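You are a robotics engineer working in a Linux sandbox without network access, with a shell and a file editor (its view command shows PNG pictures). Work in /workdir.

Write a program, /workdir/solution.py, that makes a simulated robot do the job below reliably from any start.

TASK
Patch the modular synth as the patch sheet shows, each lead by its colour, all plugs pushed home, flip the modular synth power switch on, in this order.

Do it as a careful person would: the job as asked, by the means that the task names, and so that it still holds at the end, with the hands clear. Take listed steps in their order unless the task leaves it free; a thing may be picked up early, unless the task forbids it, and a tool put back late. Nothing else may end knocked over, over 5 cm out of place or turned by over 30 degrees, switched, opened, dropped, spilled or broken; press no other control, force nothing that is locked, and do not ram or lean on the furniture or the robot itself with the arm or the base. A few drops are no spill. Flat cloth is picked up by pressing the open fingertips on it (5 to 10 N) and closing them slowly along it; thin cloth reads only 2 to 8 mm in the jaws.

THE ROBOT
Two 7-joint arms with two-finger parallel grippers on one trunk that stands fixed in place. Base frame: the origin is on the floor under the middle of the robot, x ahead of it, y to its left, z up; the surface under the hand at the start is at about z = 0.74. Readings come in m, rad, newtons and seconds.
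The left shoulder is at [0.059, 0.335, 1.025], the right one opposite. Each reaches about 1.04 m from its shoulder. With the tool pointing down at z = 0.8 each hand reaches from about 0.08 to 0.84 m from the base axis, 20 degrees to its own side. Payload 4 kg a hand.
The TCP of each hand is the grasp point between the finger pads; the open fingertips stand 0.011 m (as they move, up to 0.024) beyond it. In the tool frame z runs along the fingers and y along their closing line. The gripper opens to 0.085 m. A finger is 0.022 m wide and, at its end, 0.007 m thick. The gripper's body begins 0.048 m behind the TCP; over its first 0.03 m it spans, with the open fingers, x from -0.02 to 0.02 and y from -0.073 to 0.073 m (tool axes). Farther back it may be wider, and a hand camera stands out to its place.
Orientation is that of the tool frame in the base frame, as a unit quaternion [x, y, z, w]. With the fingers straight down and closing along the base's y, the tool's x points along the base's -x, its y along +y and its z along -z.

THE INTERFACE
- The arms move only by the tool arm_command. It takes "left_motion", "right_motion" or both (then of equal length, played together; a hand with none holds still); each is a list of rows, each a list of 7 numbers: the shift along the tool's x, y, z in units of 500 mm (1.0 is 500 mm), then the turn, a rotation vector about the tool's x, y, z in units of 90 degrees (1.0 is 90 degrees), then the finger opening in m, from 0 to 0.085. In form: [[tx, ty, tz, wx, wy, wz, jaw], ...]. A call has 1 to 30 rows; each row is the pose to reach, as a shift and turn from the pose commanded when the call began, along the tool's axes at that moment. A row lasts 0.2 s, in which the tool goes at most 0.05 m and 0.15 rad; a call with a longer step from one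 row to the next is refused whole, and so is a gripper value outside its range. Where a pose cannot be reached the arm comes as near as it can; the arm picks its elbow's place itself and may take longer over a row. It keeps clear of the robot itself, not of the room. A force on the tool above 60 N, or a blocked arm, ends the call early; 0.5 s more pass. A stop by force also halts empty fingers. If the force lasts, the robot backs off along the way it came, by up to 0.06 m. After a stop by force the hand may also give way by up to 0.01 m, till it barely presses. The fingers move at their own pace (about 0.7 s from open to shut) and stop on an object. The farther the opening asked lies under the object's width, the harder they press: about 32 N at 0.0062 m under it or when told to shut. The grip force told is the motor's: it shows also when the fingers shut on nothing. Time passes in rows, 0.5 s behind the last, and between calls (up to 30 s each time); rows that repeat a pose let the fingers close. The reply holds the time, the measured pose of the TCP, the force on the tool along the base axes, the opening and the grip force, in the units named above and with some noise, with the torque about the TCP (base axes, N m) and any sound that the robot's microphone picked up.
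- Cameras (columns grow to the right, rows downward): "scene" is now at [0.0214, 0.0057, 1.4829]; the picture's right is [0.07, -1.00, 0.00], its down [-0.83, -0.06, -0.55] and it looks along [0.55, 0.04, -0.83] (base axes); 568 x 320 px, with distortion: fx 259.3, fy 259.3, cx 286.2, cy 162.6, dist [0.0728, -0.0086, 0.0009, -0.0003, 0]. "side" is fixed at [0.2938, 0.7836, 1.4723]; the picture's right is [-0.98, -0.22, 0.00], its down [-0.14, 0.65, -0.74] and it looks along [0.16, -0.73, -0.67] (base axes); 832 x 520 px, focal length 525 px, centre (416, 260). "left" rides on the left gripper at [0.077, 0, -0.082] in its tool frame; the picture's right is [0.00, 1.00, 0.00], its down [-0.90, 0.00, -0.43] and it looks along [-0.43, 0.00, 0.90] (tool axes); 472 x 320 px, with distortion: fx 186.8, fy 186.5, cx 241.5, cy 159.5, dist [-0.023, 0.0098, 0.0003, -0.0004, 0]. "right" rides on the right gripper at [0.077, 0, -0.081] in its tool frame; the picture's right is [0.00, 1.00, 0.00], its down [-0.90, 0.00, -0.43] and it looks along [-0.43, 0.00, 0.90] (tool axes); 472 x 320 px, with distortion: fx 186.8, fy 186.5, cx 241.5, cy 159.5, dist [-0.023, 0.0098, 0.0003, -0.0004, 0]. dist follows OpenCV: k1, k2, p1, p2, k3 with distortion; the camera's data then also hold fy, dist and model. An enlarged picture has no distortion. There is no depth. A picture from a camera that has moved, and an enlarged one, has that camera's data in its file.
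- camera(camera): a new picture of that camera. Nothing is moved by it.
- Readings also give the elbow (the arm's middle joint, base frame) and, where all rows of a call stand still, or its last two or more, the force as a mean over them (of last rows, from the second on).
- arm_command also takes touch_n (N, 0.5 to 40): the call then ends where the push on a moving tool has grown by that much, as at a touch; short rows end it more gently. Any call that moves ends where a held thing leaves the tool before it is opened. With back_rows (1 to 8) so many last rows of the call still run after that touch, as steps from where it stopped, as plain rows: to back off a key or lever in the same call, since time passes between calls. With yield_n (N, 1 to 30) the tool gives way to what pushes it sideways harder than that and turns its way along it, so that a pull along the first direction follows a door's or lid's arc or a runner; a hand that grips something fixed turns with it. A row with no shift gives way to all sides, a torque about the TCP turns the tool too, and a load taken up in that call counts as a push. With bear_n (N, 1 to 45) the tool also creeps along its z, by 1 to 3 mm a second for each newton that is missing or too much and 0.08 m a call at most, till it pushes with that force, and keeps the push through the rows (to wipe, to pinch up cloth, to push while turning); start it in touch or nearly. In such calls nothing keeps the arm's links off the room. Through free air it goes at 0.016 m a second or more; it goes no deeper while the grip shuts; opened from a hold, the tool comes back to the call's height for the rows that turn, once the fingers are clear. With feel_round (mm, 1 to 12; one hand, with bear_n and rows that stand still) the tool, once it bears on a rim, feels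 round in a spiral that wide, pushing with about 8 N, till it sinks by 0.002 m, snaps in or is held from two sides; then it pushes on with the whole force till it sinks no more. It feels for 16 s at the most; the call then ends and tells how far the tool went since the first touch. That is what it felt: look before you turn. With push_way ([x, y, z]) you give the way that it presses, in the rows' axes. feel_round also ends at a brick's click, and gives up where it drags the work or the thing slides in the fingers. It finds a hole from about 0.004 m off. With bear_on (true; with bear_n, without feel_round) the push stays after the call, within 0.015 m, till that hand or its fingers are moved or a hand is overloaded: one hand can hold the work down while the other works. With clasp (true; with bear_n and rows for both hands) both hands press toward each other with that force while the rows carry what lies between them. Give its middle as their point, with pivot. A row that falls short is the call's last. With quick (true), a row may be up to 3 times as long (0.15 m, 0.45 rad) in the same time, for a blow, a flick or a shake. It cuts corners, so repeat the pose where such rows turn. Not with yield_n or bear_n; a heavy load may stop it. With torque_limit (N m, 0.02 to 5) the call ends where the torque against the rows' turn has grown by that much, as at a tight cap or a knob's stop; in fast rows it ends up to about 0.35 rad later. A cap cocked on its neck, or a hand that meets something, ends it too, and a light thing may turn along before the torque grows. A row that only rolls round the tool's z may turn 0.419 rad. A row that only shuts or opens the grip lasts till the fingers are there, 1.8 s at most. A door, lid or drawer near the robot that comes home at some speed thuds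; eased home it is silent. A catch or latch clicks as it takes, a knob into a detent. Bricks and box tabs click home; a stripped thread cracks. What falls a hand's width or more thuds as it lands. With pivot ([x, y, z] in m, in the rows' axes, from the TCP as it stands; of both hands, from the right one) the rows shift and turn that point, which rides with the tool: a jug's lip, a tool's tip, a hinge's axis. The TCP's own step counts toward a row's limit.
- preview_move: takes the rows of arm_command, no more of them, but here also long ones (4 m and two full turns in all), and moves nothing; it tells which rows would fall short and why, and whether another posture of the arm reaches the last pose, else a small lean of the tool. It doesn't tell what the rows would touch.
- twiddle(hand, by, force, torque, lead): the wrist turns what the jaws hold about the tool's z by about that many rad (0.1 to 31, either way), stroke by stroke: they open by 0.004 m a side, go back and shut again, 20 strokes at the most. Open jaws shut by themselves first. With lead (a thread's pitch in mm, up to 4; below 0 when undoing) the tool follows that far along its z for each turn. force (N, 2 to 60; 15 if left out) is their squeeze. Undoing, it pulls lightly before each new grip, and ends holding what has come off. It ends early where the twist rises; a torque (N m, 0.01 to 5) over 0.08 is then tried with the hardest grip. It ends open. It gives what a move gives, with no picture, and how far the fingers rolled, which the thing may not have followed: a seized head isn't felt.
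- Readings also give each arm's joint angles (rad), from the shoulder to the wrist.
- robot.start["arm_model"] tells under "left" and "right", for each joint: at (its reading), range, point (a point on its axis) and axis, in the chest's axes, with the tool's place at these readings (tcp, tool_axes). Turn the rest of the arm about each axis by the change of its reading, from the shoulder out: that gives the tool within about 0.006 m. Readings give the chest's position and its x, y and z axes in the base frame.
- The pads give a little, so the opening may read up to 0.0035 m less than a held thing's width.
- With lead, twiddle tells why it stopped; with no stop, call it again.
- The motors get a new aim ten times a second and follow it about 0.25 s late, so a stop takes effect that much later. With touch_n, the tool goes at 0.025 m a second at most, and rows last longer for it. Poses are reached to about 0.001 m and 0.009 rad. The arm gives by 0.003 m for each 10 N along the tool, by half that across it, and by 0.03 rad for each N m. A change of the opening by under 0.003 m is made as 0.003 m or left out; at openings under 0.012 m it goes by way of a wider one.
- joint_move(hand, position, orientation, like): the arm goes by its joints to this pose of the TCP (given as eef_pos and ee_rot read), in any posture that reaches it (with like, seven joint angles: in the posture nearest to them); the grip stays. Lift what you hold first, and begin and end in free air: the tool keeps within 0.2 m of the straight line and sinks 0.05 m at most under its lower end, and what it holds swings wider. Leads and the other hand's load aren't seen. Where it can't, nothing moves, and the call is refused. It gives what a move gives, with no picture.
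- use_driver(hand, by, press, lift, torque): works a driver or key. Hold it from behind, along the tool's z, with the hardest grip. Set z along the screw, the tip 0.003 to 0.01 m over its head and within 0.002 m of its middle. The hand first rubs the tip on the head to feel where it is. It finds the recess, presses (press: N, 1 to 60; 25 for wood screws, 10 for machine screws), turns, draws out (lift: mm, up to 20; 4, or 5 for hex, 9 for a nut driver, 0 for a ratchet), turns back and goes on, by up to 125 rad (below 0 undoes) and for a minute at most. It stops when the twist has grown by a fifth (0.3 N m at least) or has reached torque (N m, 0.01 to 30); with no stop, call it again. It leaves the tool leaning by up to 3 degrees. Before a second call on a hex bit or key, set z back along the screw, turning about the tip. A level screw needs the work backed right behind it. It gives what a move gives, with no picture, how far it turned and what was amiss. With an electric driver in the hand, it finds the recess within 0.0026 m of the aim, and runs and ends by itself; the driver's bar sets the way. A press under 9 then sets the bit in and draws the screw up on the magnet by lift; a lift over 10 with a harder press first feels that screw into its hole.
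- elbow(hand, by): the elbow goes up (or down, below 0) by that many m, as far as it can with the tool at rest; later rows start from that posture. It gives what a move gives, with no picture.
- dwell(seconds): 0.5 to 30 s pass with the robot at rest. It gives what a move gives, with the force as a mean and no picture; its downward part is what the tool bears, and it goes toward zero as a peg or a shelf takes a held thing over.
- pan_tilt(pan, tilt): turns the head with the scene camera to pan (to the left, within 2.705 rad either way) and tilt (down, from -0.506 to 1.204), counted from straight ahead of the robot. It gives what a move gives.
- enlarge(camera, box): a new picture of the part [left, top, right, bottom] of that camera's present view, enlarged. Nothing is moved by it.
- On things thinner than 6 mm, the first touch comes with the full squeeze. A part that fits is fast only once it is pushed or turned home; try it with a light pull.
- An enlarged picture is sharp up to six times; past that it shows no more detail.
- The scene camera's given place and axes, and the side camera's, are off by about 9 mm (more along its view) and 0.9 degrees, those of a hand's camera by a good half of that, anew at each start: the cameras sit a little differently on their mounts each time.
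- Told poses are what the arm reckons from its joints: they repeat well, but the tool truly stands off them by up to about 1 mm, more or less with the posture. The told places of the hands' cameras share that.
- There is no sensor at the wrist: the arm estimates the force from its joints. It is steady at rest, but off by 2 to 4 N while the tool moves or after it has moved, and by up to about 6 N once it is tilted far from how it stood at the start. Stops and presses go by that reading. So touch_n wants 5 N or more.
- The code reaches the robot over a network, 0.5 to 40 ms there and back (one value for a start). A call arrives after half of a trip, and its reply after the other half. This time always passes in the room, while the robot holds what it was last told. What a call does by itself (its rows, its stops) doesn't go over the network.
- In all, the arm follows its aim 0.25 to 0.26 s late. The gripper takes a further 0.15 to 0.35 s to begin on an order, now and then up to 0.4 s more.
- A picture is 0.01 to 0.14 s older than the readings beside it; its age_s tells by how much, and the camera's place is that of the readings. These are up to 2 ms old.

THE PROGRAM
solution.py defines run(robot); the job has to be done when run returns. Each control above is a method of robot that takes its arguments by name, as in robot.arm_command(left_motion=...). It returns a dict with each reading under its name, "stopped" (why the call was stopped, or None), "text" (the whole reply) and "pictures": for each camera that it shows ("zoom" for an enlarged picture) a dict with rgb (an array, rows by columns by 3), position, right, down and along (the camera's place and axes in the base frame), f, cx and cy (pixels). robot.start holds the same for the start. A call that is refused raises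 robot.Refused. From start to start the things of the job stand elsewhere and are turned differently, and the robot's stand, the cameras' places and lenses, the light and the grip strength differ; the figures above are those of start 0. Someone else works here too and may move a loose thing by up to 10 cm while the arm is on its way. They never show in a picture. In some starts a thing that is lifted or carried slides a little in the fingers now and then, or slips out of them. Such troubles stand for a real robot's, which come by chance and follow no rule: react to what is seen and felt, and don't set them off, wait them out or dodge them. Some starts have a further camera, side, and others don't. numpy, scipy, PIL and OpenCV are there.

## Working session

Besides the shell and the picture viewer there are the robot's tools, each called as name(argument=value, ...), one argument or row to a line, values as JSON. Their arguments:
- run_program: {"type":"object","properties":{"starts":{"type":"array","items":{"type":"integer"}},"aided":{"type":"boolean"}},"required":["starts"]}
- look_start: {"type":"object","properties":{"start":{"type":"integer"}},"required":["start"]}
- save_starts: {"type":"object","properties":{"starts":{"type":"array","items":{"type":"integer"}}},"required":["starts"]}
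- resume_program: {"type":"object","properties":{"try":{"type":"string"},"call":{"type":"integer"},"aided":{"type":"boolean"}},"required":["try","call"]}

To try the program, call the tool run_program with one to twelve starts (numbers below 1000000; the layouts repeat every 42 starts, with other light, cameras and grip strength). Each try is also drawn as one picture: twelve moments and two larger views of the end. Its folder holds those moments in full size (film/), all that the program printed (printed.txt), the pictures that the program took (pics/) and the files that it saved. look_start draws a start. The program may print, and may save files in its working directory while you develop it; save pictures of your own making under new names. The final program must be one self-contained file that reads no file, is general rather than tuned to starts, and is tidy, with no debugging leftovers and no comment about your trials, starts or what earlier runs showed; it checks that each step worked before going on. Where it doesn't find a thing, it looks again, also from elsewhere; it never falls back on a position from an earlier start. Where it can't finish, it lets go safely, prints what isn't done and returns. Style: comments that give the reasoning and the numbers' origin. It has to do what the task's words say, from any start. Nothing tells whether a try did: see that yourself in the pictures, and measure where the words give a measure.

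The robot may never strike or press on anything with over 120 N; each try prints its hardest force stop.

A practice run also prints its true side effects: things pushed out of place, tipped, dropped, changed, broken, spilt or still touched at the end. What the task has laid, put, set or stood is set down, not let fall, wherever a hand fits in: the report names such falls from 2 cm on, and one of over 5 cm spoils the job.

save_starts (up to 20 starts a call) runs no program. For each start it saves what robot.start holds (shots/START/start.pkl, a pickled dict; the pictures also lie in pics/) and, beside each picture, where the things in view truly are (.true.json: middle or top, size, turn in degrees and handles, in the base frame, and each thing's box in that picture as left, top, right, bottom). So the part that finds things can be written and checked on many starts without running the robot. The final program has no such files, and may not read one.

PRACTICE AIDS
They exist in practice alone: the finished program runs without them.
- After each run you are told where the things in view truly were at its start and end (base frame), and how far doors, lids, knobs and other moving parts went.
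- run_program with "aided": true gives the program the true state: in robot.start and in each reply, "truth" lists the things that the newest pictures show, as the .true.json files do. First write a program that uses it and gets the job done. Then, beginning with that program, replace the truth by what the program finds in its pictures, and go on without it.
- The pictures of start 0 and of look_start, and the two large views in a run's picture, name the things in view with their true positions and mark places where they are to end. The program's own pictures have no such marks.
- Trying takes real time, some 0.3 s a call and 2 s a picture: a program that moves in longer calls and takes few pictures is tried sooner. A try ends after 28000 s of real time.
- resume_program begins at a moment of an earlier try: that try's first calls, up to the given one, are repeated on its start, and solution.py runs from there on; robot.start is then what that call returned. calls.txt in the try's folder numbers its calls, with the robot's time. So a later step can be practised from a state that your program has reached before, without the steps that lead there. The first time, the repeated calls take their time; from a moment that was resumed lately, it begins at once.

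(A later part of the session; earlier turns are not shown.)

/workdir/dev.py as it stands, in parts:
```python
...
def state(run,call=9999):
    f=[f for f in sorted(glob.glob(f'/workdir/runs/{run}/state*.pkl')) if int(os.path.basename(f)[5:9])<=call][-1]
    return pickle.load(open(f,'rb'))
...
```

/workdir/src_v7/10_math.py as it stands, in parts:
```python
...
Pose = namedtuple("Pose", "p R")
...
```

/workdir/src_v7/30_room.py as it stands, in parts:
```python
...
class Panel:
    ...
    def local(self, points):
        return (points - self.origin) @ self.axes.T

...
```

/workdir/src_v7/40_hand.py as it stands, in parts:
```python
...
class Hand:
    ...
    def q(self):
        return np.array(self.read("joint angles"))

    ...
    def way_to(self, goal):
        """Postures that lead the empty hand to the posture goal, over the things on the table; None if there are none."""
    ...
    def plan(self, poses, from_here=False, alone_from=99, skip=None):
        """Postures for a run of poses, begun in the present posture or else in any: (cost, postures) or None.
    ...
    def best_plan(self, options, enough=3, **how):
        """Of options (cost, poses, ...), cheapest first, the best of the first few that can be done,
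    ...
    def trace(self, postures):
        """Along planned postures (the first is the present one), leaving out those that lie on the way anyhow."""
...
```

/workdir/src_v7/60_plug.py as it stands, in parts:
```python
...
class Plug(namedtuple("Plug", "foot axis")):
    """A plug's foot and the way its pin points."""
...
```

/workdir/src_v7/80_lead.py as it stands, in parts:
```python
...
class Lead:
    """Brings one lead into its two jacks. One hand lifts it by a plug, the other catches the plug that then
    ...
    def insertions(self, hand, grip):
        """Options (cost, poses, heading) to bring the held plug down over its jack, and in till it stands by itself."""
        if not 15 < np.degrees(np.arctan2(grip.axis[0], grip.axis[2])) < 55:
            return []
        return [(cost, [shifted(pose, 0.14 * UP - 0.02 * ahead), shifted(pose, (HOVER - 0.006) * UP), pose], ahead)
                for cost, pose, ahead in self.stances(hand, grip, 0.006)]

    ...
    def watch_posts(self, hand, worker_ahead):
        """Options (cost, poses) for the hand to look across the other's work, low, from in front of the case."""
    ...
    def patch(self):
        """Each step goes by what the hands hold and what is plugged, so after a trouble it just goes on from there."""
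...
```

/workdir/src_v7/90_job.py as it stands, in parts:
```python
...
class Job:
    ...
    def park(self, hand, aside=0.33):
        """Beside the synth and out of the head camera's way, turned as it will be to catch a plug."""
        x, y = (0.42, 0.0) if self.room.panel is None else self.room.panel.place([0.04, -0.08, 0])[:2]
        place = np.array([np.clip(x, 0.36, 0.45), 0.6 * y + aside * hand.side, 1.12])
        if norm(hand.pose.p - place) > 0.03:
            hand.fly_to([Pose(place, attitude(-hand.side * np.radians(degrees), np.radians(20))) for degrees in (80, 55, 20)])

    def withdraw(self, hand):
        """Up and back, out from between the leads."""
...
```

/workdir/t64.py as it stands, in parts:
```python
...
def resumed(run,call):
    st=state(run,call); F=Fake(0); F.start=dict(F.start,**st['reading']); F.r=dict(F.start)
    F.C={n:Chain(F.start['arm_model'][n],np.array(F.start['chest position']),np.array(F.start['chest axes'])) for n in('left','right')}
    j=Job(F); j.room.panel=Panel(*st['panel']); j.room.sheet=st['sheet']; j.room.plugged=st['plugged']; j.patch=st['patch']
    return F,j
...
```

```bash
cd /workdir && cat src/40_hand.py src/70_eyes.py
```

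```text
# ---------------------------------------------------------------- one hand

class Hand:
    """Moves one arm. Long moves go by joints, in postures planned here; short ones go straight."""

    def __init__(self, job, name):
        self.job, self.name, self.side = job, name, 1 if name == "left" else -1
        start = job.reading
        self.chain = Chain(start["arm_model"][name], np.array(start["chest position"]), np.array(start["chest axes"]))
        self.aim = self.pose
        self.jaw = min(self.gap, JAW_WIDE)
        self.other = None
        self.held = None        # the plug between the fingers, in tool axes

    def read(self, what):
        return self.job.reading[f"{self.name}_{what}"]

    @property
    def pose(self):
        return Pose(np.array(self.read("eef_pos")), Rotation.from_quat(self.read("ee_rot")).as_matrix())

    @property
    def q(self):
        return np.array(self.read("joint angles"))

    @property
    def gap(self):
        return self.read("finger_gap")

    @property
    def force(self):
        return np.array(self.read("ft_force"))

    def outline(self):
        middles, radii = arm_outline(self.chain, self.q[None], self.gap)
        return middles[0], radii

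    def room_round(self, q, loops=False, alone=False, skip=None):
        """Least room round the arm in each posture; the other arm counts as 12 mm stouter than it is."""
        middles, radii = arm_outline(self.chain, q, max(self.gap, JAW_NARROW))
        room = self.job.room.clearance(middles, radii, loops, skip)
        return room if alone else np.minimum(room, apart(middles, radii, *self.other.outline()) - 0.012)

    # -- straight moves

    def rows(self, pose, step, jaw):
        shift, turn = self.aim.R.T @ (pose.p - self.aim.p), turn_of(self.aim.R.T @ pose.R)
        n = min(26, int(max(norm(shift) / step, norm(turn) / 0.12)) + 1)
        return [[*(shift * k / n / 0.5).tolist(), *(turn * k / n / (np.pi / 2)).tolist(), float(jaw)] for k in range(1, n + 1)]

    def slide(self, pose, step=0.03, jaw=None, rest=0, **options):
        """Straight to the pose, then so many rows at rest. Tells whether it got there unstopped."""
        self.jaw = self.jaw if jaw is None else jaw
        rows = self.rows(pose, step, self.jaw)
        reply = self.job.call("arm_command", **{f"{self.name}_motion": rows + rows[-1:] * rest}, **options)
        short = bool(reply["stopped"]) or "out of reach" in reply["text"]
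        self.aim = self.pose if short or "bear_n" in options else pose
        if self.jaw == 0:
            self.check_hold()
        return not short

    def nudge(self, by, **options):
        return self.slide(shifted(self.aim, by), **options)

    def correct(self, goal):
        """From the measured pose to the goal: what the arm stands off its aim stays the same over a short way."""
        return self.slide(Pose(goal.p + self.aim.p - self.pose.p, goal.R @ self.pose.R.T @ self.aim.R), step=0.01, touch_n=20)

    def grip(self, jaw):
        self.slide(self.aim, jaw=jaw, rest=2)

    def drive(self, way, travel, force, sound):
        """Push or pull along way till the sound is heard, within that travel and force; then take the load off.
        Under load the arm gives by some 0.7 mm and 1.2 mrad a newton, enough to cock a pin in its jack,
        so each step of 3 mm also sets the measured pose back on its line. Tells whether the sound came."""
        start, unloaded, before = self.pose, self.force, self.job.heard[sound]
        for _ in range(25):
            off = start.p - self.pose.p
            self.slide(Pose(self.aim.p + off + (0.003 - off @ way) * way, start.R @ self.pose.R.T @ self.aim.R), 0.0015, rest=2)
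            log("push", (self.pose.p - start.p) @ way * 1e3, self.force, self.job.heard[sound] - before)
            if self.job.heard[sound] > before or (self.pose.p - start.p) @ way > travel or (unloaded - self.force) @ way > force:
                break
        self.slide(self.pose)
        return self.job.heard[sound] > before

    # -- moves by joints

    def swing(self, q):
        """To the posture q, all joints together; in pieces, since the robot refuses wide swings."""
        begin = self.q
        pieces = int(abs(q - begin).max() / 1.3) + 1
        for k in range(1, pieces + 1):
            self.joint_step(begin + (q - begin) * k / pieces)

    def joint_step(self, q, halvings=2):
        p, rot = (a[0] for a in self.chain.forward(q[None])[:2])
        try:
            reply = self.job.call("joint_move", hand=self.name, position=p.tolist(),
                                  orientation=Rotation.from_matrix(rot).as_quat().tolist(), like=q.tolist())
        except Trouble:
            if not halvings:
                raise
            self.joint_step((self.q + q) / 2, halvings - 1)
            return self.joint_step(q, halvings - 1)
        self.aim = self.pose if reply["stopped"] else Pose(p, rot)
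        if reply["stopped"] and norm(self.pose.p - p) > 0.01:
            raise Trouble(f"the {self.name} arm was stopped ({reply['stopped']})")

    def way_to(self, goal):
        """Postures that lead the empty hand to the posture goal, over the things on the table; None if there are none."""
        begin, table = self.q, self.job.room.table

        def spare(q):
            """Room to spare: to solid things, to the leads' loops, and to the bench, which holds things that
            are not modelled, so that the arm had better stay high and near the work."""
            middles = arm_outline(self.chain, q, self.gap)[0]
            bench = np.minimum(middles[..., 2] - table - 0.17, np.minimum(0.9 - abs(middles[..., 1]), middles[..., 0] + 0.25))
            return np.c_[self.room_round(q) - 0.02, self.room_round(q, loops=True) - 0.01, bench.min(1)]

        ends = np.array([begin, goal])
        places, short = self.chain.forward(ends)[0], np.minimum(spare(ends), 0) - 0.004

        def clear(a, b):
            # Where an end of the way is short of room, so may be the postures near it.
            q = np.linspace(a, b, int(abs(b - a).max() / 0.06) + 2)
            away = norm(self.chain.forward(q)[0][:, None] - places)[..., None]
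            return (spare(q) > np.minimum((short + [0.08, 0.2, 0.2] * away).min(1), 0)).all()

        if clear(begin, goal):
            return [goal]
        # Else grow ways from both ends through ever wider scattered postures, till one posture joins both.
        trees = [[begin]], [[goal]]
        for spread in np.linspace(0.1, 1.0, 500):
            via = begin + self.job.random.random() * (goal - begin) + self.job.random.normal(0, spread, 7)
            if self.chain.margin(via) < JOINT_MARGIN or not clear(via, via):
                continue
            links = []
            for tree in trees:
                nearest = [tree[0]] + sorted(tree[1:], key=lambda way: norm(way[-1] - via))[:2]
                links.append(next((way for way in nearest if clear(way[-1], via)), None))
                tree += [links[-1] + [via]] if links[-1] else []
            if all(links):
                return links[0][1:] + [via] + links[1][::-1]
        return None

    def plan(self, poses, from_here=False, alone_from=99, skip=None):
        """Postures for a run of poses, begun in the present posture or else in any: (cost, postures) or None.
        From the pose numbered alone_from on, the other arm is taken to have made way."""
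        steps, marks = steps_through([self.pose] * from_here + poses)
        shared = marks[alone_from] if alone_from < len(marks) else len(steps)

        def free(q, k):
            return self.room_round(q, alone=k >= shared, skip=skip) > 0.002

        if from_here:
            return thread(self.chain, steps, free, self.q[None])
        first = self.chain.postures(steps[0])
        if not len(first):
            return None
        first = first[free(first, 0)]
        return thread(self.chain, steps, free, first, 0.25 * abs(first - self.q).max(-1) + strain(self.chain, first))

    def best_plan(self, options, enough=3, **how):
        """Of options (cost, poses, ...), cheapest first, the best of the first few that can be done,
        as (cost, postures, option); None if none can."""
        plans = []
        for option in self.job.ranked(options)[:60]:
            planned = self.plan(option[1], **how)
            if planned:
                plans.append((option[0] + planned[0], planned[1], option))
            if len(plans) == enough:
                break
        return min(plans, key=lambda plan: plan[0], default=None)

    def fly(self, posture, other_idle=False):
        """Empty-handed to the posture. An idle other hand is sent further aside if need be."""
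        way = self.way_to(posture)
        if not way and other_idle:
            self.job.park(self.other, 0.46)
            way = self.way_to(posture)
        if not way:
            raise Trouble(f"the {self.name} hand has no clear way")
        for q in way:
            self.swing(q)

    def fly_to(self, poses):
        """Empty-handed to the first of these poses that can be reached."""
        planned = self.best_plan([(k, [pose]) for k, pose in enumerate(poses)], enough=1)
        if not planned:
            raise Trouble(f"the {self.name} hand cannot get there")
        self.fly(planned[1][0])

    def trace(self, postures):
        """Along planned postures (the first is the present one), leaving out those that lie on the way anyhow."""
        p, rot = self.chain.forward(postures)[:2]

        def direct(i, j):
            way_p, way_rot = self.chain.forward(np.linspace(postures[i], postures[j], j - i + 1))[:2]
            return (abs(postures[j] - postures[i]).max() < 1.0 and norm(way_p - p[i:j + 1]).max() < 0.012
                    and (way_rot * rot[i:j + 1]).sum((1, 2)).min() > 2.98)

        i = 0
        while i < len(postures) - 1:
            i = max([i + 1] + [j for j in range(i + 2, len(postures)) if direct(i, j)])
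            self.joint_step(postures[i])
            self.check_hold()
            self.other.check_hold()

    def check_hold(self):
        if self.held is not None and self.gap < EMPTY:
            self.held = None
            raise Trouble(f"the plug slipped from the {self.name} hand")


# ---------------------------------------------------------------- looking

class Eyes:
    """The three cameras that every start has, with what has been learnt of their errors."""

    def __init__(self, job):
        self.job = job
        self.mounts = {name: np.zeros(6) for name in ("scene", "left", "right")}
        self.whites = {name: (200, 200, 200) for name in self.mounts}
        self.lenses = {name: View(job.robot.start["pictures"][name], name, np.zeros(6)) for name in self.mounts}
        self.on_tool = {name: Pose((self.lenses[name].p - hand.pose.p) @ hand.pose.R, hand.pose.R.T @ self.lenses[name].R)
                        for name, hand in job.hands.items()}

    def view(self, picture, camera):
        return View(picture, camera, self.mounts[camera], self.whites[camera])

    def look(self, camera):
        self.lenses[camera] = self.view(self.job.call("camera", camera=camera)["pictures"][camera], camera)
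        return self.lenses[camera]

    def lens(self, camera, pose=None):
        """The camera's geometry (no new picture) with its hand at the pose, or as it stands."""
        lens = copy.copy(self.lenses[camera])
        if camera in self.on_tool:
            pose, seat = pose or self.job.hands[camera].pose, self.on_tool[camera]
            lens.told = Pose(pose.p + pose.R @ seat.p, pose.R @ seat.R)
        lens.remount(self.mounts[camera])
        return lens

    def zoom(self, camera, points):
        """An enlarged picture that takes in the points, at most six times, as no more detail comes beyond that."""
        lens = self.lens(camera)
        pixels = np.clip(lens.project(points), 0, lens.size)
        half = np.clip((np.ptp(pixels, axis=0) / 2 / lens.size).max(), 1 / 12, 0.5) * lens.size
        middle = np.clip((pixels.max(0) + pixels.min(0)) / 2, half, lens.size - half)
        box = np.round(np.r_[middle - half, middle + half]).astype(int).tolist()
        return self.view(self.job.call("enlarge", camera=camera, box=box)["pictures"]["zoom"], camera)

    def zooms(self, points):
        """Enlarged pictures from all cameras that look at the middle of the points."""
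        return [self.zoom(camera, points) for camera in self.mounts if self.lens(camera).shows(points.mean(0), 10)]

    def behind_arm(self, view, point):
        sight = np.linspace(view.p, point, 40)[None]
        return any(apart(sight, np.zeros(40), *hand.outline())[0] < 0 for hand in self.job.hands.values())

    def facing(self, hand, target, axes, distance):
        """The tool's pose, with these axes, from which its camera looks straight at the target."""
        seat = self.on_tool[hand.name]
        return Pose(target - axes @ (seat.p + distance * seat.R[:, 2]), axes)

    def turn_head(self, target):
        towards = target - self.lenses["scene"].p
        self.job.call("pan_tilt", pan=float(np.arctan2(towards[1], towards[0])),
                      tilt=float(np.arctan2(-towards[2], norm(towards[:2]))))
        return self.look("scene")

    def learn_whites(self, views, panel):
        points = panel.place([[(c * PITCH + u, v, 0) for u in (-0.022, 0.022) for v in np.linspace(-0.07, 0.07, 15)]
                              for c in (-2, 0, 2)])
        for camera in {view.camera for view in views}:
            colours = [view.sample(points)[view.shows(points, 2)] for view in views if view.camera == camera]
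            self.whites[camera] = np.median(np.concatenate(colours), 0)
```

```bash
cd /workdir && cat t64.py fake.py t13.py src/05_dev.py; ls runs/056_start19/*.pkl | head -20
```

```text
from fake import *
import dev
def resumed(run,call):
    st=state(run,call); F=Fake(0); F.start=dict(F.start,**st['reading']); F.r=dict(F.start)
    F.C={n:Chain(F.start['arm_model'][n],np.array(F.start['chest position']),np.array(F.start['chest axes'])) for n in('left','right')}
    j=Job(F); j.room.panel=Panel(*st['panel']); j.room.sheet=st['sheet']; j.room.plugged=st['plugged']; j.patch=st['patch']
    return F,j
if __name__=='__main__':
  for run,call,plug in(('052_start203',203,Plug(np.array([ 0.2738, -0.013 ,  0.7462]),unit([-0.0277,  0.9996, -0.0001]))),('052_start197',691,Plug(np.array([0.3841, 0.0683, 0.7462]),unit([ 0.0212, -0.9998, -0.0003])))):
    F,j=resumed(run,call)
    for h in j.hands.values(): j.park(h)
    c='blue' if '203' in run else 'yellow'
    L=Lead(j,c,j.patch[c]); L.sight.find_loose=lambda:[(0,plug)]
    q,hold=L.choose_pick(); h=hold.hand
    print(h.name,q,h.q,'room',h.room_round(q[None]),h.room_round(q[None],alone=True),h.room_round(q[None],loops=True,alone=True),[h.way_to(q) is not None for _ in range(3)])
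from dev import *
class Fake:
    """kinematic stand-in"""
    class Refused(Exception): pass
    def __init__(s,n):
        s.start=pickle.load(open(f'/workdir/shots/{n}/start.pkl','rb')); s.r=dict(s.start); s.C=chains(n); s.t=0; s.n=0
    def set(s,h,q):
        p,R=(a[0] for a in s.C[h].forward(q[None])[:2]); s.t+=.5+3*abs(q-s.r[h+'_joint angles']).max(); s.n+=1
        s.r=dict(s.r); s.r.update({h+'_joint angles':q,h+'_eef_pos':p,h+'_ee_rot':Rotation.from_matrix(R).as_quat(),'time_s':s.t,'stopped':None,'text':''}); return s.r
    def joint_move(s,hand,position,orientation,like): return s.set(hand,np.array(like))
    def arm_command(s,left_motion=None,right_motion=None,**k):
        h='left' if left_motion else 'right'; rows=left_motion or right_motion; c=s.C[h]; q=np.array(s.r[h+'_joint angles'],float)
        p,R=(a[0] for a in c.forward(q[None])[:2]); short=False
        for row in rows:
            g=Pose(p+R@np.array(row[:3])*.5,R@rotation(np.array(row[3:6])*np.pi/2))
            for _ in range(6):
                pp,rot,pts,ax=(a[0] for a in c.forward(q[None])); miss=np.r_[g.p-pp,turn_of(g.R@rot.T)]
                J=np.c_[np.cross(ax,pp-pts),ax]; q=np.clip(q+J@np.linalg.solve(J.T@J+1e-4*np.eye(6),miss),c.low,c.high)
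        if norm(miss)>.003: print('   short',h,miss,q)
        s.set(h,q); s.r[h+'_finger_gap']=max(rows[-1][6],.0112); return s.r
    def dwell(s,seconds): return s.r
from fake import *
import io,contextlib,dev
PATCH=dict(green=[(1,0),(3,0)],blue=[(1,1),(2,0)],purple=[(3,1),(4,0)],red=[(2,2),(4,1)],pink=[(4,2),(5,0)],orange=[(3,2),(5,1)],yellow=[(0,2),(1,2)])
def layout(n):
    F=Fake(n); j=Job(F); v=j.eyes.lenses['scene']; P=j.room.panel=find_panel(v); j.room.sheet=find_sheet(v,j.room); j.plugs={}
    T={}
    for f in glob.glob(f'shots/{n}/pics/*.true.json'):
        for t in json.load(open(f))['things']:
            if t['name'].endswith(' plug'): T.setdefault(t['name'].split()[0],set()).add(tuple(t['centre']))
    for c in PATCH:
        pts=np.array(sorted(T.get(c,[])))
        if len(pts)!=2: pts=P.place({'pink':[[-.38,.19,0],[-.03,.16,0]],'orange':[[.02,.17,0],[.37,.15,0]],'purple':[[-.38,.15,0],[-.03,.19,0]],'yellow':[[-.44,-.15,0],[-.1,-.15,0]],'green':[[-.42,-.11,0],[-.08,-.12,0]]}.get(c,[[0,-.13,0],[.35,-.13,0]]))
        pts[:,2]=j.room.table+PLUG_RADIUS; a=unit(pts[0]-pts[1]); j.plugs[c]=[Plug(pts[0]+.008*a,a),Plug(pts[1]-.008*a,-a)]
    return F,j
def _fl(s):
    for h in s.job.hands.values(): s.job.park(h)
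    return [(0,p) for p in s.job.plugs[s.colour]]
Sight.find_loose=_fl
Survey.follow_synth=lambda s:None
Snag.emerging=lambda s,c:[]
Sight.look_again=lambda s,h,p:p
Sight.dangling=lambda s,cameras,near,half,step:Plug(near-.015*UP,-UP)
Sight.settled=lambda s,c,p:p
Sight.check_grip=lambda s,h:None
class L(Lead):
    def insert(s,hand):
        hand.nudge(-.026*UP); s.room.plugged[s.jacks[hand]]=s.colour; s.job.home.add(s.jacks[hand]); s.let_go(hand)
Eyes.zoom=lambda *a:None
dev.checkpoint=lambda *a:None
for n in map(int,sys.argv[2:]):
    F,j=layout(n); t0=time.time(); out=io.StringIO(); res=[]
    with contextlib.redirect_stdout(out):
        for h in j.hands.values(): j.park(h)
        for c in patching_order(PATCH):
            print('=====',c)
            L(j,c,PATCH[c]).patch()
            if not j.home.issuperset(PATCH[c]):
                res.append(f'{c}: {j.last_trouble}')
                for h in j.hands.values():
                    h.held=None; j.room.plugged.update({k:c for k in PATCH[c]})
                    F.set(h.name,np.array(F.start[h.name+'_joint angles'])); j.reading=F.r; h.aim=h.pose
    txt=out.getvalue()
    if sys.argv[1]=='v': print('\n'.join(l[:170] for l in txt.split('\n') if not any(k in l for k in('gap','touch','dangles'))))
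    print(n,j.room.panel.origin[:2].round(2),'sim',round(F.t),'calls',F.n,'cpu',round(time.time()-t0),'short',txt.count('short'),'swap',txt.count('let dangle'),'nowatch',txt.count('] None'),'skew',txt.count('skew')-txt.count('skew 0 '),'pinned',txt.count('pinned True'),'tr',{l.split('TROUBLE')[1] for l in txt.split('\n') if 'TROUBLE' in l} or '',res or '',flush=True)
import pickle, base64, zlib
LOG = [0, 0, 0]
N_LEADS = 7
STATE = None
PINS = []
def log(*things):
  with open("log.txt", "a") as f:
    with np.printoptions(precision=4, suppress=True, linewidth=200):
        print(f"[{LOG[0]:.0f}s c{LOG[2]} f{LOG[1]}]", *[round(float(t), 4) if isinstance(t, (float, np.floating)) else t for t in things], file=f)
def shot(views, plug):
    LOG[1] += 1
    ims = []
    for v in views:
        im = v.rgb[..., ::-1].copy()
        for p in v.project(np.vstack([plug_rims(v, plug)[0], plug.at(PIN)])):
            cv2.circle(im, tuple(np.clip(np.round(p * 16), -9e4, 9e4).astype(int).tolist()), 14, (255, 255, 255), -1, cv2.LINE_AA, 4)
        ims.append(im)
    cv2.imwrite(f"fit{LOG[1]:03d}.jpg", np.hstack(ims))
class Counted:
    def __init__(s, robot):
        s.r, s.Refused, s.start = robot, robot.Refused, dict(robot.start)
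        if STATE:
            s.state = pickle.loads(zlib.decompress(base64.b64decode(STATE)))
            LOG[2] = s.state["call"]
            s.start = dict({**s.state["reading"], **robot.start}, pictures={
                k: dict(v, rgb=np.zeros((v["size"][1], v["size"][0], 3), np.uint8)) for k, v in s.state["lenses"].items()})
    def __getattr__(s, name):
        def f(**k):
            out = getattr(s.r, name)(**k)
            LOG[2] += 1
            return out
        return f
def checkpoint(job, name):
    L = {}
    for k in job.eyes.lenses:
        v = job.eyes.lens(k)
        L[k] = dict(position=v.told.p, right=v.told.R[:, 0], down=v.told.R[:, 1], along=v.told.R[:, 2], f=v.f[0], fy=v.f[1],
                    cx=v.middle[0] + .5, cy=v.middle[1] + .5, dist=v.dist, size=v.size)
    st = dict(call=LOG[2], lenses=L, reading={k: v for k, v in job.reading.items() if k not in ("pictures", "truth")},
              mounts=job.eyes.mounts, whites=job.eyes.whites, panel=(job.room.panel.origin, job.room.panel.yaw), sheet=job.room.sheet,
              plugged=job.room.plugged, patch=job.patch, home=job.home,
              hands={n: (tuple(h.aim), h.jaw, h.held and tuple(h.held)) for n, h in job.hands.items()})
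    pickle.dump(st, open(f"state{LOG[2]:04d}_{name}.pkl", "wb"))
def restore(job):
    if not STATE:
        return False
    st = job.robot.state
    job.eyes.mounts, job.eyes.whites, job.patch = st["mounts"], st["whites"], st["patch"]
    job.room.panel, job.room.sheet, job.room.plugged = Panel(*st["panel"]), st["sheet"], st["plugged"]
    job.home = st.get("home", set(st["plugged"]))
    for n, (aim, jaw, held) in st["hands"].items():
        h = job.hands[n]
        h.aim, h.jaw, h.held = Pose(*aim), jaw, held and Plug(*held)
    return True


runs/056_start19/state0038_prepared.pkl
runs/056_start19/state0044_snag.pkl
runs/056_start19/state0099_snag.pkl
runs/056_start19/state0130_snag.pkl
runs/056_start19/state0161_snag.pkl
runs/056_start19/state0187_stopped.pkl
runs/056_start19/state0226_snag.pkl
runs/056_start19/state0253_stopped.pkl
runs/056_start19/state0284_snag.pkl
runs/056_start19/state0312_stopped.pkl
runs/056_start19/state0346_green.pkl
runs/056_start19/state0367_green.pkl
runs/056_start19/state0373_hung.pkl
runs/056_start19/state0389_green.pkl
runs/056_start19/state0400_insert1.pkl
runs/056_start19/state0418_green.pkl
runs/056_start19/state0422_insert2.pkl
runs/056_start19/state0440_blue.pkl
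runs/056_start19/state0467_blue.pkl
runs/056_start19/state0471_hung.pkl
```

```bash
cd /workdir && cat src/75_grips.py src/30_room.py src/00_head.py
```

```text
# ---------------------------------------------------------------- grips

PAD = 0.011                     # half a finger's width
GRIP_ANGLE = np.radians(40)     # between tool and plug: with less the palm meets the cable, with more the camera the panel
JAW_NARROW = 0.022              # leaves 5 mm each side of a plug, and room for its neighbours
JAW_WIDE = 0.085
EMPTY = 0.0012                  # the opening reads less than this only on nothing; the 4 mm cable reads 2.5 mm


def grip_of(angle, depth, flipped=False, bare=0.008):
    """A plug in tool axes, at that angle to the fingers, its pin on the camera's side unless flipped. The pads
    reach past its axis by depth and leave so much of the body bare, to stay off the panel when it is home."""
    side, tip = -1 if flipped else 1, fingertip(2 * PLUG_RADIUS)
    sin, cos = np.sin(angle), np.cos(angle)
    axis, ahead = np.array([side * sin, 0, cos]), np.array([-side * cos, 0, sin])
    return Plug((tip * cos + PAD * sin + bare) * axis + (tip * sin + PAD * abs(cos) - depth) * ahead, axis)


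# For a plug that hangs or stands free: deeper would hide its outline from the other hand's camera.
FREE_GRIP = grip_of(GRIP_ANGLE, 0.009)
# The pads' lowest corners close round the cable's sleeve just behind the body and push on its shoulder.
SHOULDER_GRIP = grip_of(GRIP_ANGLE, 2 * PAD * np.cos(GRIP_ANGLE), bare=BODY + 0.001)


def pose_for(plug, grip, ahead, skew=0.0):
    """The tool's pose in which the grip is that plug, with the fingers coming at it along ahead.
    With skew they stand turned about that way, and will swing a loose plug into line as they close."""
    if skew:
        axis = rotation(skew * ahead) @ plug.axis
        plug = Plug(plug.at(-0.02) + 0.02 * axis, axis)     # the pads' corner comes 20 mm behind the foot
    axes = frame(plug.axis, ahead) @ frame(grip.axis, UP).T
    return Pose(plug.foot - axes @ grip.foot, axes)


def hand_room(room, poses, gap, skip=None):
    """Least room round the hand alone at each of the poses."""
    return room.clearance(*hand_outline(np.array([p.p for p in poses]), np.array([p.R for p in poses]), gap), skip=skip)


def in_turns(hands, courses):
    """Shares two hands' courses out in turns, so that they keep apart and the lead between them stays slack.
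    Gives [(hand, postures)] with the fewest turns, or None."""
    (middles_a, radii_a), (middles_b, radii_b) = (arm_outline(h.chain, q, h.gap) for h, q in zip(hands, courses))
    room = np.array([apart(middles_b, radii_b, middles, radii_a) for middles in middles_a])
    ends = []
    for hand, q in zip(hands, courses):
        p, rot = hand.chain.forward(q)[:2]
        ends.append(p + rot @ hand.held.at(-BODY))
    span = ends[0][:, None] - ends[1]
    # A level span needs 70 mm of the cable for its two bends, a hanging one has only one bend.
    slack = np.maximum(CABLE - 0.07 + 0.15 * abs(span[..., 2]), norm(span[0, 0]) + 0.002) - norm(span)
    fine = (room > min(0.012, room[0, 0] - 0.002)) & (slack > 0)
    ways, queue = {(0, 0): []}, [(0, 0)]
    for here in queue:
        for k in (0, 1):
            there = list(here)
            while there[k] + 1 < fine.shape[k]:
                there[k] += 1
                if not fine[tuple(there)]:
                    break
                if tuple(there) not in ways:
                    ways[tuple(there)] = ways[here] + [(hands[k], courses[k][here[k]:there[k] + 1])]
                    queue.append(tuple(there))
    return ways.get((fine.shape[0] - 1, fine.shape[1] - 1))


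# ---------------------------------------------------------------- obstacles and routes

class Panel:
    """Where the synth's front panel lies."""

    def __init__(self, origin, yaw):
        self.origin, self.yaw = np.array(origin), yaw
        self.axes = np.array([level(yaw - np.pi / 2), level(yaw), UP])

    def place(self, uvw):
        return self.origin + np.asarray(uvw) @ self.axes

    def local(self, points):
        return (points - self.origin) @ self.axes.T

    def jack(self, jack):
        column, row = jack
        return self.place([(column - 2) * PITCH, ROWS[row], 0.001])


def box_distance(points, low, high):
    out = np.maximum(np.asarray(low) - points, points - np.asarray(high))
    return norm(np.maximum(out, 0)) + np.minimum(out.max(-1), 0)


def post_distance(points, foot, height, radius):
    rel = points - foot
    rel[..., 2] -= np.clip(rel[..., 2], 0, height - radius)
    return norm(rel) - radius


def fingertip(gap):
    """How far the fingertips stand beyond the TCP: they swing on 57.5 mm links, from 11 mm (open) to 24 mm."""
    return np.sqrt(0.0575 ** 2 - (gap / 2 - 0.0057) ** 2) - 0.033


FINGER_BALLS = 10


def hand_balls(gap):
    """The hand's outline as balls (x, y, z, radius) in tool axes; the first FINGER_BALLS are the fingers."""
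    h, tip = gap / 2, fingertip(gap)
    paired = [(x, h + 0.007, tip - back, 0.007) for x in (-0.004, 0.004) for back in (0.007, 0.019)]
    paired += [(0, h + 0.006, tip - 0.033, 0.012), (0, h + 0.022, tip - 0.049, 0.013),
               (0, 0.038 + 0.58 * h, -0.045 - 0.4 * h, 0.012), (0, 0.053 + 0.15 * h, -0.066 - 0.5 * h, 0.013),
               (0, 0.012 + h / 2, -0.045, 0.02), (0, 0.025, -0.08, 0.024), (0.06, 0.026, -0.152, 0.025)]
    single = [(0, 0, -z, 0.041) for z in (0.125, 0.165, 0.21, 0.26)]
    single += [(-0.043, 0, -0.097, 0.022), (0.083, 0, -0.099, 0.021), (0.055, 0, -0.113, 0.012), (0.06, 0, -0.152, 0.025)]
    return np.array([(x, side * y, z, r) for x, y, z, r in paired for side in (1, -1)] + single)


def hand_outline(p, rot, gap):
    balls = hand_balls(gap)
    return p[:, None] + balls[:, :3] @ rot.transpose(0, 2, 1), balls[:, 3]


def arm_outline(chain, q, gap):
    """Middles and radii of balls round hand, forearm and upper arm, for each row of q."""
    p, rot, joints, _ = chain.forward(q)
    middles, radii = hand_outline(p, rot, gap)
    share = np.linspace(0, 1, 7)[:-1, None]
    links = [joints[:, a, None] * (1 - share) + joints[:, b, None] * share for a, b in ((5, 3), (3, 1))]
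    return np.concatenate([middles, *links], 1), np.r_[radii, np.full(12, 0.058)]


class Room:
    """What the arms must keep off."""

    def __init__(self):
        self.panel = None
        self.sheet = None       # (middle of the lower edge, axes: along it, up its face, out of its face)
        self.plugged = {}       # jack -> colour
        self.dangling = None    # the tip of a plug that hangs from a hand
        self.berth = SHEET_BERTH

    @property
    def table(self):
        return TABLE_Z if self.panel is None else self.panel.origin[2] - PANEL_HEIGHT

    def clearance(self, middles, radii, loops=False, skip=None):
        """Least room round each set of balls. Fingers may come down to the table. With loops, the air
        that leads arch or hang through counts too; skip is what is meant to be touched: a jack's plug or the sheet."""
        room = middles[..., 2] - self.table
        room[:, :FINGER_BALLS] += 0.02
        room = np.minimum(room, post_distance(middles, (0, 0, TABLE_Z), 0.85, 0.07))    # the head's mast
        for side in (-1, 1):                                                            # the arms' pedestals
            room[:, :-9] = np.minimum(room[:, :-9], post_distance(middles[:, :-9], (0.06, 0.33 * side, TABLE_Z), 0.35, 0.065))
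        if self.panel is not None:
            local = self.panel.local(middles)
            room = np.min([room, *(box_distance(local, *box) for box in CASE)], 0)
            posts = [((c - 2) * PITCH, KNOB_V, KNOB_HEIGHT + 0.004, KNOB_RADIUS) for c in range(6)]
            posts += [((c - 2) * PITCH, ROWS[r], 0.042, 0.006) for c, r in self.plugged if (c, r) != skip]
            posts += [(ROCKER[0], ROCKER[1] + v, 0.017, 0.011) for v in (-0.009, 0.009)]
            for u, v, height, radius in posts:
                room = np.minimum(room, post_distance(local, (u, v, 0), height, radius))
            if loops and self.plugged:
                room = np.minimum(room, box_distance(local, (-0.15, -0.08, 0), (0.21, 0.12, 0.16)))
        if loops and self.dangling is not None:
            room = np.minimum(room, post_distance(middles, self.dangling, 0.3, 0.012))
        if self.sheet is not None:
            local = (middles - self.sheet[0]) @ self.sheet[1].T
            stand = box_distance(local, (-SHEET[0] / 2, 0, -0.2), (SHEET[0] / 2, SHEET[1], 0))
            room = np.minimum(room, stand + (0.012 if skip == "sheet" else -self.berth))
        return (room - radii).min(-1)


def apart(middles, radii, other_middles, other_radii):
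    """Least distance from each set of balls to one other set."""
    gaps = cdist(middles.reshape(-1, 3), other_middles) - other_radii
    return (gaps.min(1).reshape(len(middles), len(radii)) - radii).min(-1)


def strain(chain, q):
    """What speaks against a posture: joints near their ends, a low elbow, a straight wrist or shoulder."""
    elbow = chain.forward(q)[2][:, 3, 2]
    return (6 * np.maximum(0, 0.3 - chain.margin(q)) + 5 * np.maximum(0, 1.22 - elbow)
            + 3 * np.maximum(0, 0.45 - q[:, 3]) + 2 * np.maximum(0, 0.25 - abs(q[:, 5])) + 2 * np.maximum(0, 0.2 - abs(q[:, 1])))


def steps_through(poses):
    """The poses with others put in, 6 cm or 0.3 rad apart at most, and where the given ones stand in that list."""
    steps, marks = [poses[0]], [0]
    for a, b in zip(poses, poses[1:]):
        n = int(max(norm(b.p - a.p) / 0.06, norm(turn_of(a.R.T @ b.R)) / 0.3)) + 1
        steps += [between(a, b, k / n) for k in range(1, n + 1)]
        marks.append(len(steps) - 1)
    return steps, marks


def thread(chain, steps, free, first, first_cost=None):
    """Cheapest run of postures through the steps that begins with one of first (dynamic programming).
    free(q, k) tells which postures are clear at step k. Gives (cost, postures), or None."""
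    cost = np.zeros(len(first)) if first_cost is None else first_cost
    layers, links = [first], []
    for k, pose in enumerate(steps[1:], 1):
        before, q = layers[-1], chain.postures(pose)
        if not len(q) or not len(before):
            return None
        q = q[free(q, k)]
        travel = norm(q[None] - before[:, None])
        i, j = np.nonzero(travel < 1.8)
        if not len(i):
            return None
        # Two postures follow one another only if the tool stays on its way half way between them.
        half = between(steps[k - 1], pose, 0.5)
        p, rot = chain.forward((before[i] + q[j]) / 2)[:2]
        keep = (norm(p - half.p) < 0.012) & ((rot * half.R).sum((1, 2)) > 2.99)
        total = np.full(travel.shape, np.inf)
        total[i[keep], j[keep]] = (cost[:, None] + 0.3 * travel + 0.3 * travel ** 2)[i[keep], j[keep]]
        alive = np.isfinite(total.min(0))
        if not alive.any():
            return None
        layers.append(q[alive])
        links.append(total.argmin(0)[alive])
        cost = total.min(0)[alive] + strain(chain, q[alive]) * (1.0 if k == len(steps) - 1 else 0.15)
    if not len(cost):
        return None
    index = [int(cost.argmin())]
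    for link in links[::-1]:
        index.append(link[index[-1]])
    return cost.min(), np.array([layer[i] for layer, i in zip(layers, index[::-1])])


"""Patch the modular synth as its patch sheet shows, then switch it on."""

import copy
import itertools
from collections import Counter, namedtuple
from functools import cached_property

import cv2
import numpy as np
from scipy import ndimage
from scipy.optimize import least_squares, linear_sum_assignment
from scipy.spatial.distance import cdist
from scipy.spatial.transform import Rotation

TABLE_Z = 0.74          # as given; replaced by the panel's measured height less PANEL_HEIGHT
JOINT_MARGIN = 0.08     # rad kept from every joint's end
TRIES = 6               # troubles borne with one lead before it is given up

# The synth's make, in m, in panel axes: u to the right, v away from the player, w up,
# from the middle of the third module's face plate.
PITCH = 0.058                       # from module to module
ROWS = (0.012, -0.023, -0.058)      # v of the three jacks of a module
PLATE = (0.02875, 0.0835)           # half sides of a face plate; plates 0, 2 and 4 are white
PANEL_HEIGHT = 0.062                # over the table
CASE = [((-0.166, -0.089, -0.07), (0.268, 0.089, 0.0)),     # the box and its two wooden cheeks
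        ((-0.166, -0.092, -0.07), (-0.151, 0.092, 0.005)), ((0.253, -0.092, -0.07), (0.268, 0.092, 0.005))]
KNOB_V, KNOB_HEIGHT, KNOB_RADIUS = 0.054, 0.022, 0.011
ROCKER, LAMP = (0.222, -0.031), (0.222, 0.02)

# The patch sheet: about A3, leaning back on its stand. Its drawing has the panel's 6 x 3 jacks on a regular grid,
# given here in shares of its width (from the left) and height (from below).
SHEET = (0.42, 0.30)
SHEET_FOOT = 0.005      # its lower edge over the table
SHEET_BERTH = 0.012     # kept from it, as its place is known less well than the panel's
SHEET_LEAN = np.radians(30)
SHEET_COLUMNS = 0.107 + 0.1562 * np.arange(6)
SHEET_ROWS = 0.702 - 0.14 * np.arange(3)

# A plug, measured from its foot, where the pin leaves the eight-sided body.
PIN, BODY, RELIEF = 0.014, 0.03, 0.008
PIN_RADIUS, PLUG_RADIUS = 0.00175, 0.0056
CABLE = 0.29

# Tints (see View.tints) of the colours that leads come in, and of what lies behind them.
COLOURS = {"red": (0.74, 0.36), "orange": (0.44, 0.83), "yellow": (0.12, 0.8), "green": (-0.47, 0.08),
           "blue": (-0.29, -0.66), "purple": (0.31, -0.46), "pink": (0.49, 0.0)}
BACKDROPS = {"wood": (0.21, 0.42), "dim room": (0.03, -0.36)}
WARMER = np.array([0.38, 0.92])     # the way a tint shifts from the room's bluish light to the lamp's


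class Trouble(Exception):
    """A step did not work out; the caller may try another way."""
```

```bash
cd /workdir && export OMP_NUM_THREADS=1 && cat > t70.py <<'E'
from t64 import *
import dev
dev.checkpoint=lambda *a:None
def at(run,call):
    F,j=resumed(run,call); st=state(run,call); j.home=st['home']; j.eyes.mounts=st['mounts']
    for n,(aim,jaw,held) in st['hands'].items():
        h=j.hands[n]; h.aim,h.jaw,h.held=Pose(*aim),jaw,held and Plug(*held)
    return F,j
if __name__=='__main__':
  for run,call,c in(('056_start19',545,'blue'),('056_start199',619,'red'),('056_start199',335,'blue'),('056_start199',462,'purple'),('056_start199',886,'orange')):
    F,j=at(run,call); L=Lead(j,c,j.patch[c]); print(run,c,state(run,call)['call'],[h.held is not None for h in j.hands.values()])
    hand=j.hands['left']; w=hand.other
    if w.held is not None or hand.held is None: continue
    _,_,(_,poses,ahead)=hand.best_plan(L.insertions(hand,hand.held),from_here=True,alone_from=0)
    course=hand.plan(poses[:2],from_here=True,alone_from=0)[1]
    posts=L.watch_posts(w,ahead); print(ahead,len(posts),w.q.round(2))
    j.withdraw(w); j.park(w); hand.trace(course)
    for cost,post in sorted(posts,key=lambda p:p[0])[:8]:
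        p=w.plan(post); print(round(cost,1),j.room.panel.local(post[1].p).round(3),p and (round(p[0],1),p[1][-1].round(2),w.way_to(p[1][0]) is not None))
E
python t70.py
```

```text
056_start19 blue 544 [True, False]
[ 0.0156 -0.9999  0.    ] 4 [ 0.41  0.83 -1.28  2.26 -1.61 -1.48 -2.57]
6.4 [ 0.042 -0.105  0.09 ] (np.float64(2.7), array([-0.7 ,  1.1 , -1.63,  2.44, -1.79, -0.56, -0.2 ]), True)
7.1 [ 0.042 -0.105  0.125] (np.float64(2.2), array([-0.79,  0.69, -1.45,  2.39,  0.26,  0.28, -2.28]), True)
7.4 [ 0.072 -0.105  0.125] (np.float64(2.3), array([-0.92,  0.68, -1.45,  2.4 ,  0.11,  0.34, -2.05]), True)
7.5 [ 0.102 -0.105  0.125] (np.float64(2.3), array([-1.01,  1.03, -1.74,  2.4 , -2.31, -0.61,  0.37]), True)
056_start199 red 619 [True, False]
[ 0.2044 -0.9789  0.    ] 3 [ 0.38  0.79 -1.34  2.41 -1.7  -1.48 -2.7 ]
7.3 [ 0.1   -0.105  0.125] (np.float64(2.4), array([-0.79,  0.8 , -1.56,  2.41, -2.29, -0.33,  0.2 ]), True)
7.4 [ 0.13  -0.105  0.125] (np.float64(2.6), array([-0.93,  0.68, -1.47,  2.42,  0.19,  0.29, -2.19]), True)
7.5 [ 0.16  -0.105  0.125] (np.float64(2.7), array([-1.01,  1.02, -1.75,  2.43, -2.22, -0.58,  0.23]), True)
056_start199 blue 335 [True, False]
[-0.0558 -0.9984  0.    ] 6 [ 0.35  0.93 -1.35  2.24 -1.45 -1.5  -2.37]
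6.4 [ 0.042 -0.105  0.09 ] (np.float64(2.1), array([-0.47,  1.01, -1.52,  2.39, -1.53, -0.49, -0.61]), True)
6.6 [ 0.072 -0.105  0.09 ] (np.float64(2.5), array([-0.58,  1.11, -1.63,  2.43, -1.59, -0.61, -0.5 ]), True)
7.0 [ 0.042 -0.105  0.125] (np.float64(1.6), array([-0.51,  1.05, -1.71,  2.35, -1.74, -0.65, -0.47]), True)
7.3 [ 0.042 -0.135  0.125] (np.float64(2.6), array([-0.48,  1.03, -1.75,  2.42, -1.65, -0.67, -0.65]), True)
7.3 [ 0.072 -0.105  0.125] (np.float64(2.1), array([-0.67,  0.8 , -1.54,  2.38, -2.1 , -0.33, -0.05]), True)
7.5 [ 0.102 -0.105  0.125] (np.float64(2.4), array([-0.8 ,  0.8 , -1.56,  2.41, -2.31, -0.33,  0.22]), True)
056_start199 purple 462 [True, False]
[ 0.9492 -0.3146  0.    ] 3 [ 1.65 -0.78  1.03  1.72 -2.72 -1.58  0.78]
9.3 [ 0.218 -0.105  0.125] (np.float64(2.5), array([-1.26,  1.02, -1.74,  2.41, -2.48, -0.66,  0.63]), True)
10.3 [ 0.188 -0.105  0.125] (np.float64(2.7), array([-1.18,  0.79, -1.57,  2.43,  0.32,  0.45, -2.17]), True)
11.1 [ 0.158 -0.105  0.125] (np.float64(2.7), array([-1.06,  0.68, -1.47,  2.43,  0.07,  0.35, -1.98]), True)
056_start199 orange 884 [True, False]
[ 0.9474 -0.32    0.    ] 3 [ 1.95 -1.15  1.56  2.28 -2.34 -0.73  0.71]
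7.4 [ 0.218 -0.105  0.125] (np.float64(2.5), array([-1.26,  1.02, -1.74,  2.42, -2.47, -0.65,  0.62]), True)
7.9 [ 0.188 -0.105  0.125] (np.float64(2.7), array([-1.18,  0.79, -1.57,  2.43,  0.33,  0.44, -2.19]), True)
8.8 [ 0.158 -0.105  0.125] (np.float64(2.7), array([-1.05,  0.67, -1.47,  2.43,  0.07,  0.34, -2.  ]), True)
```

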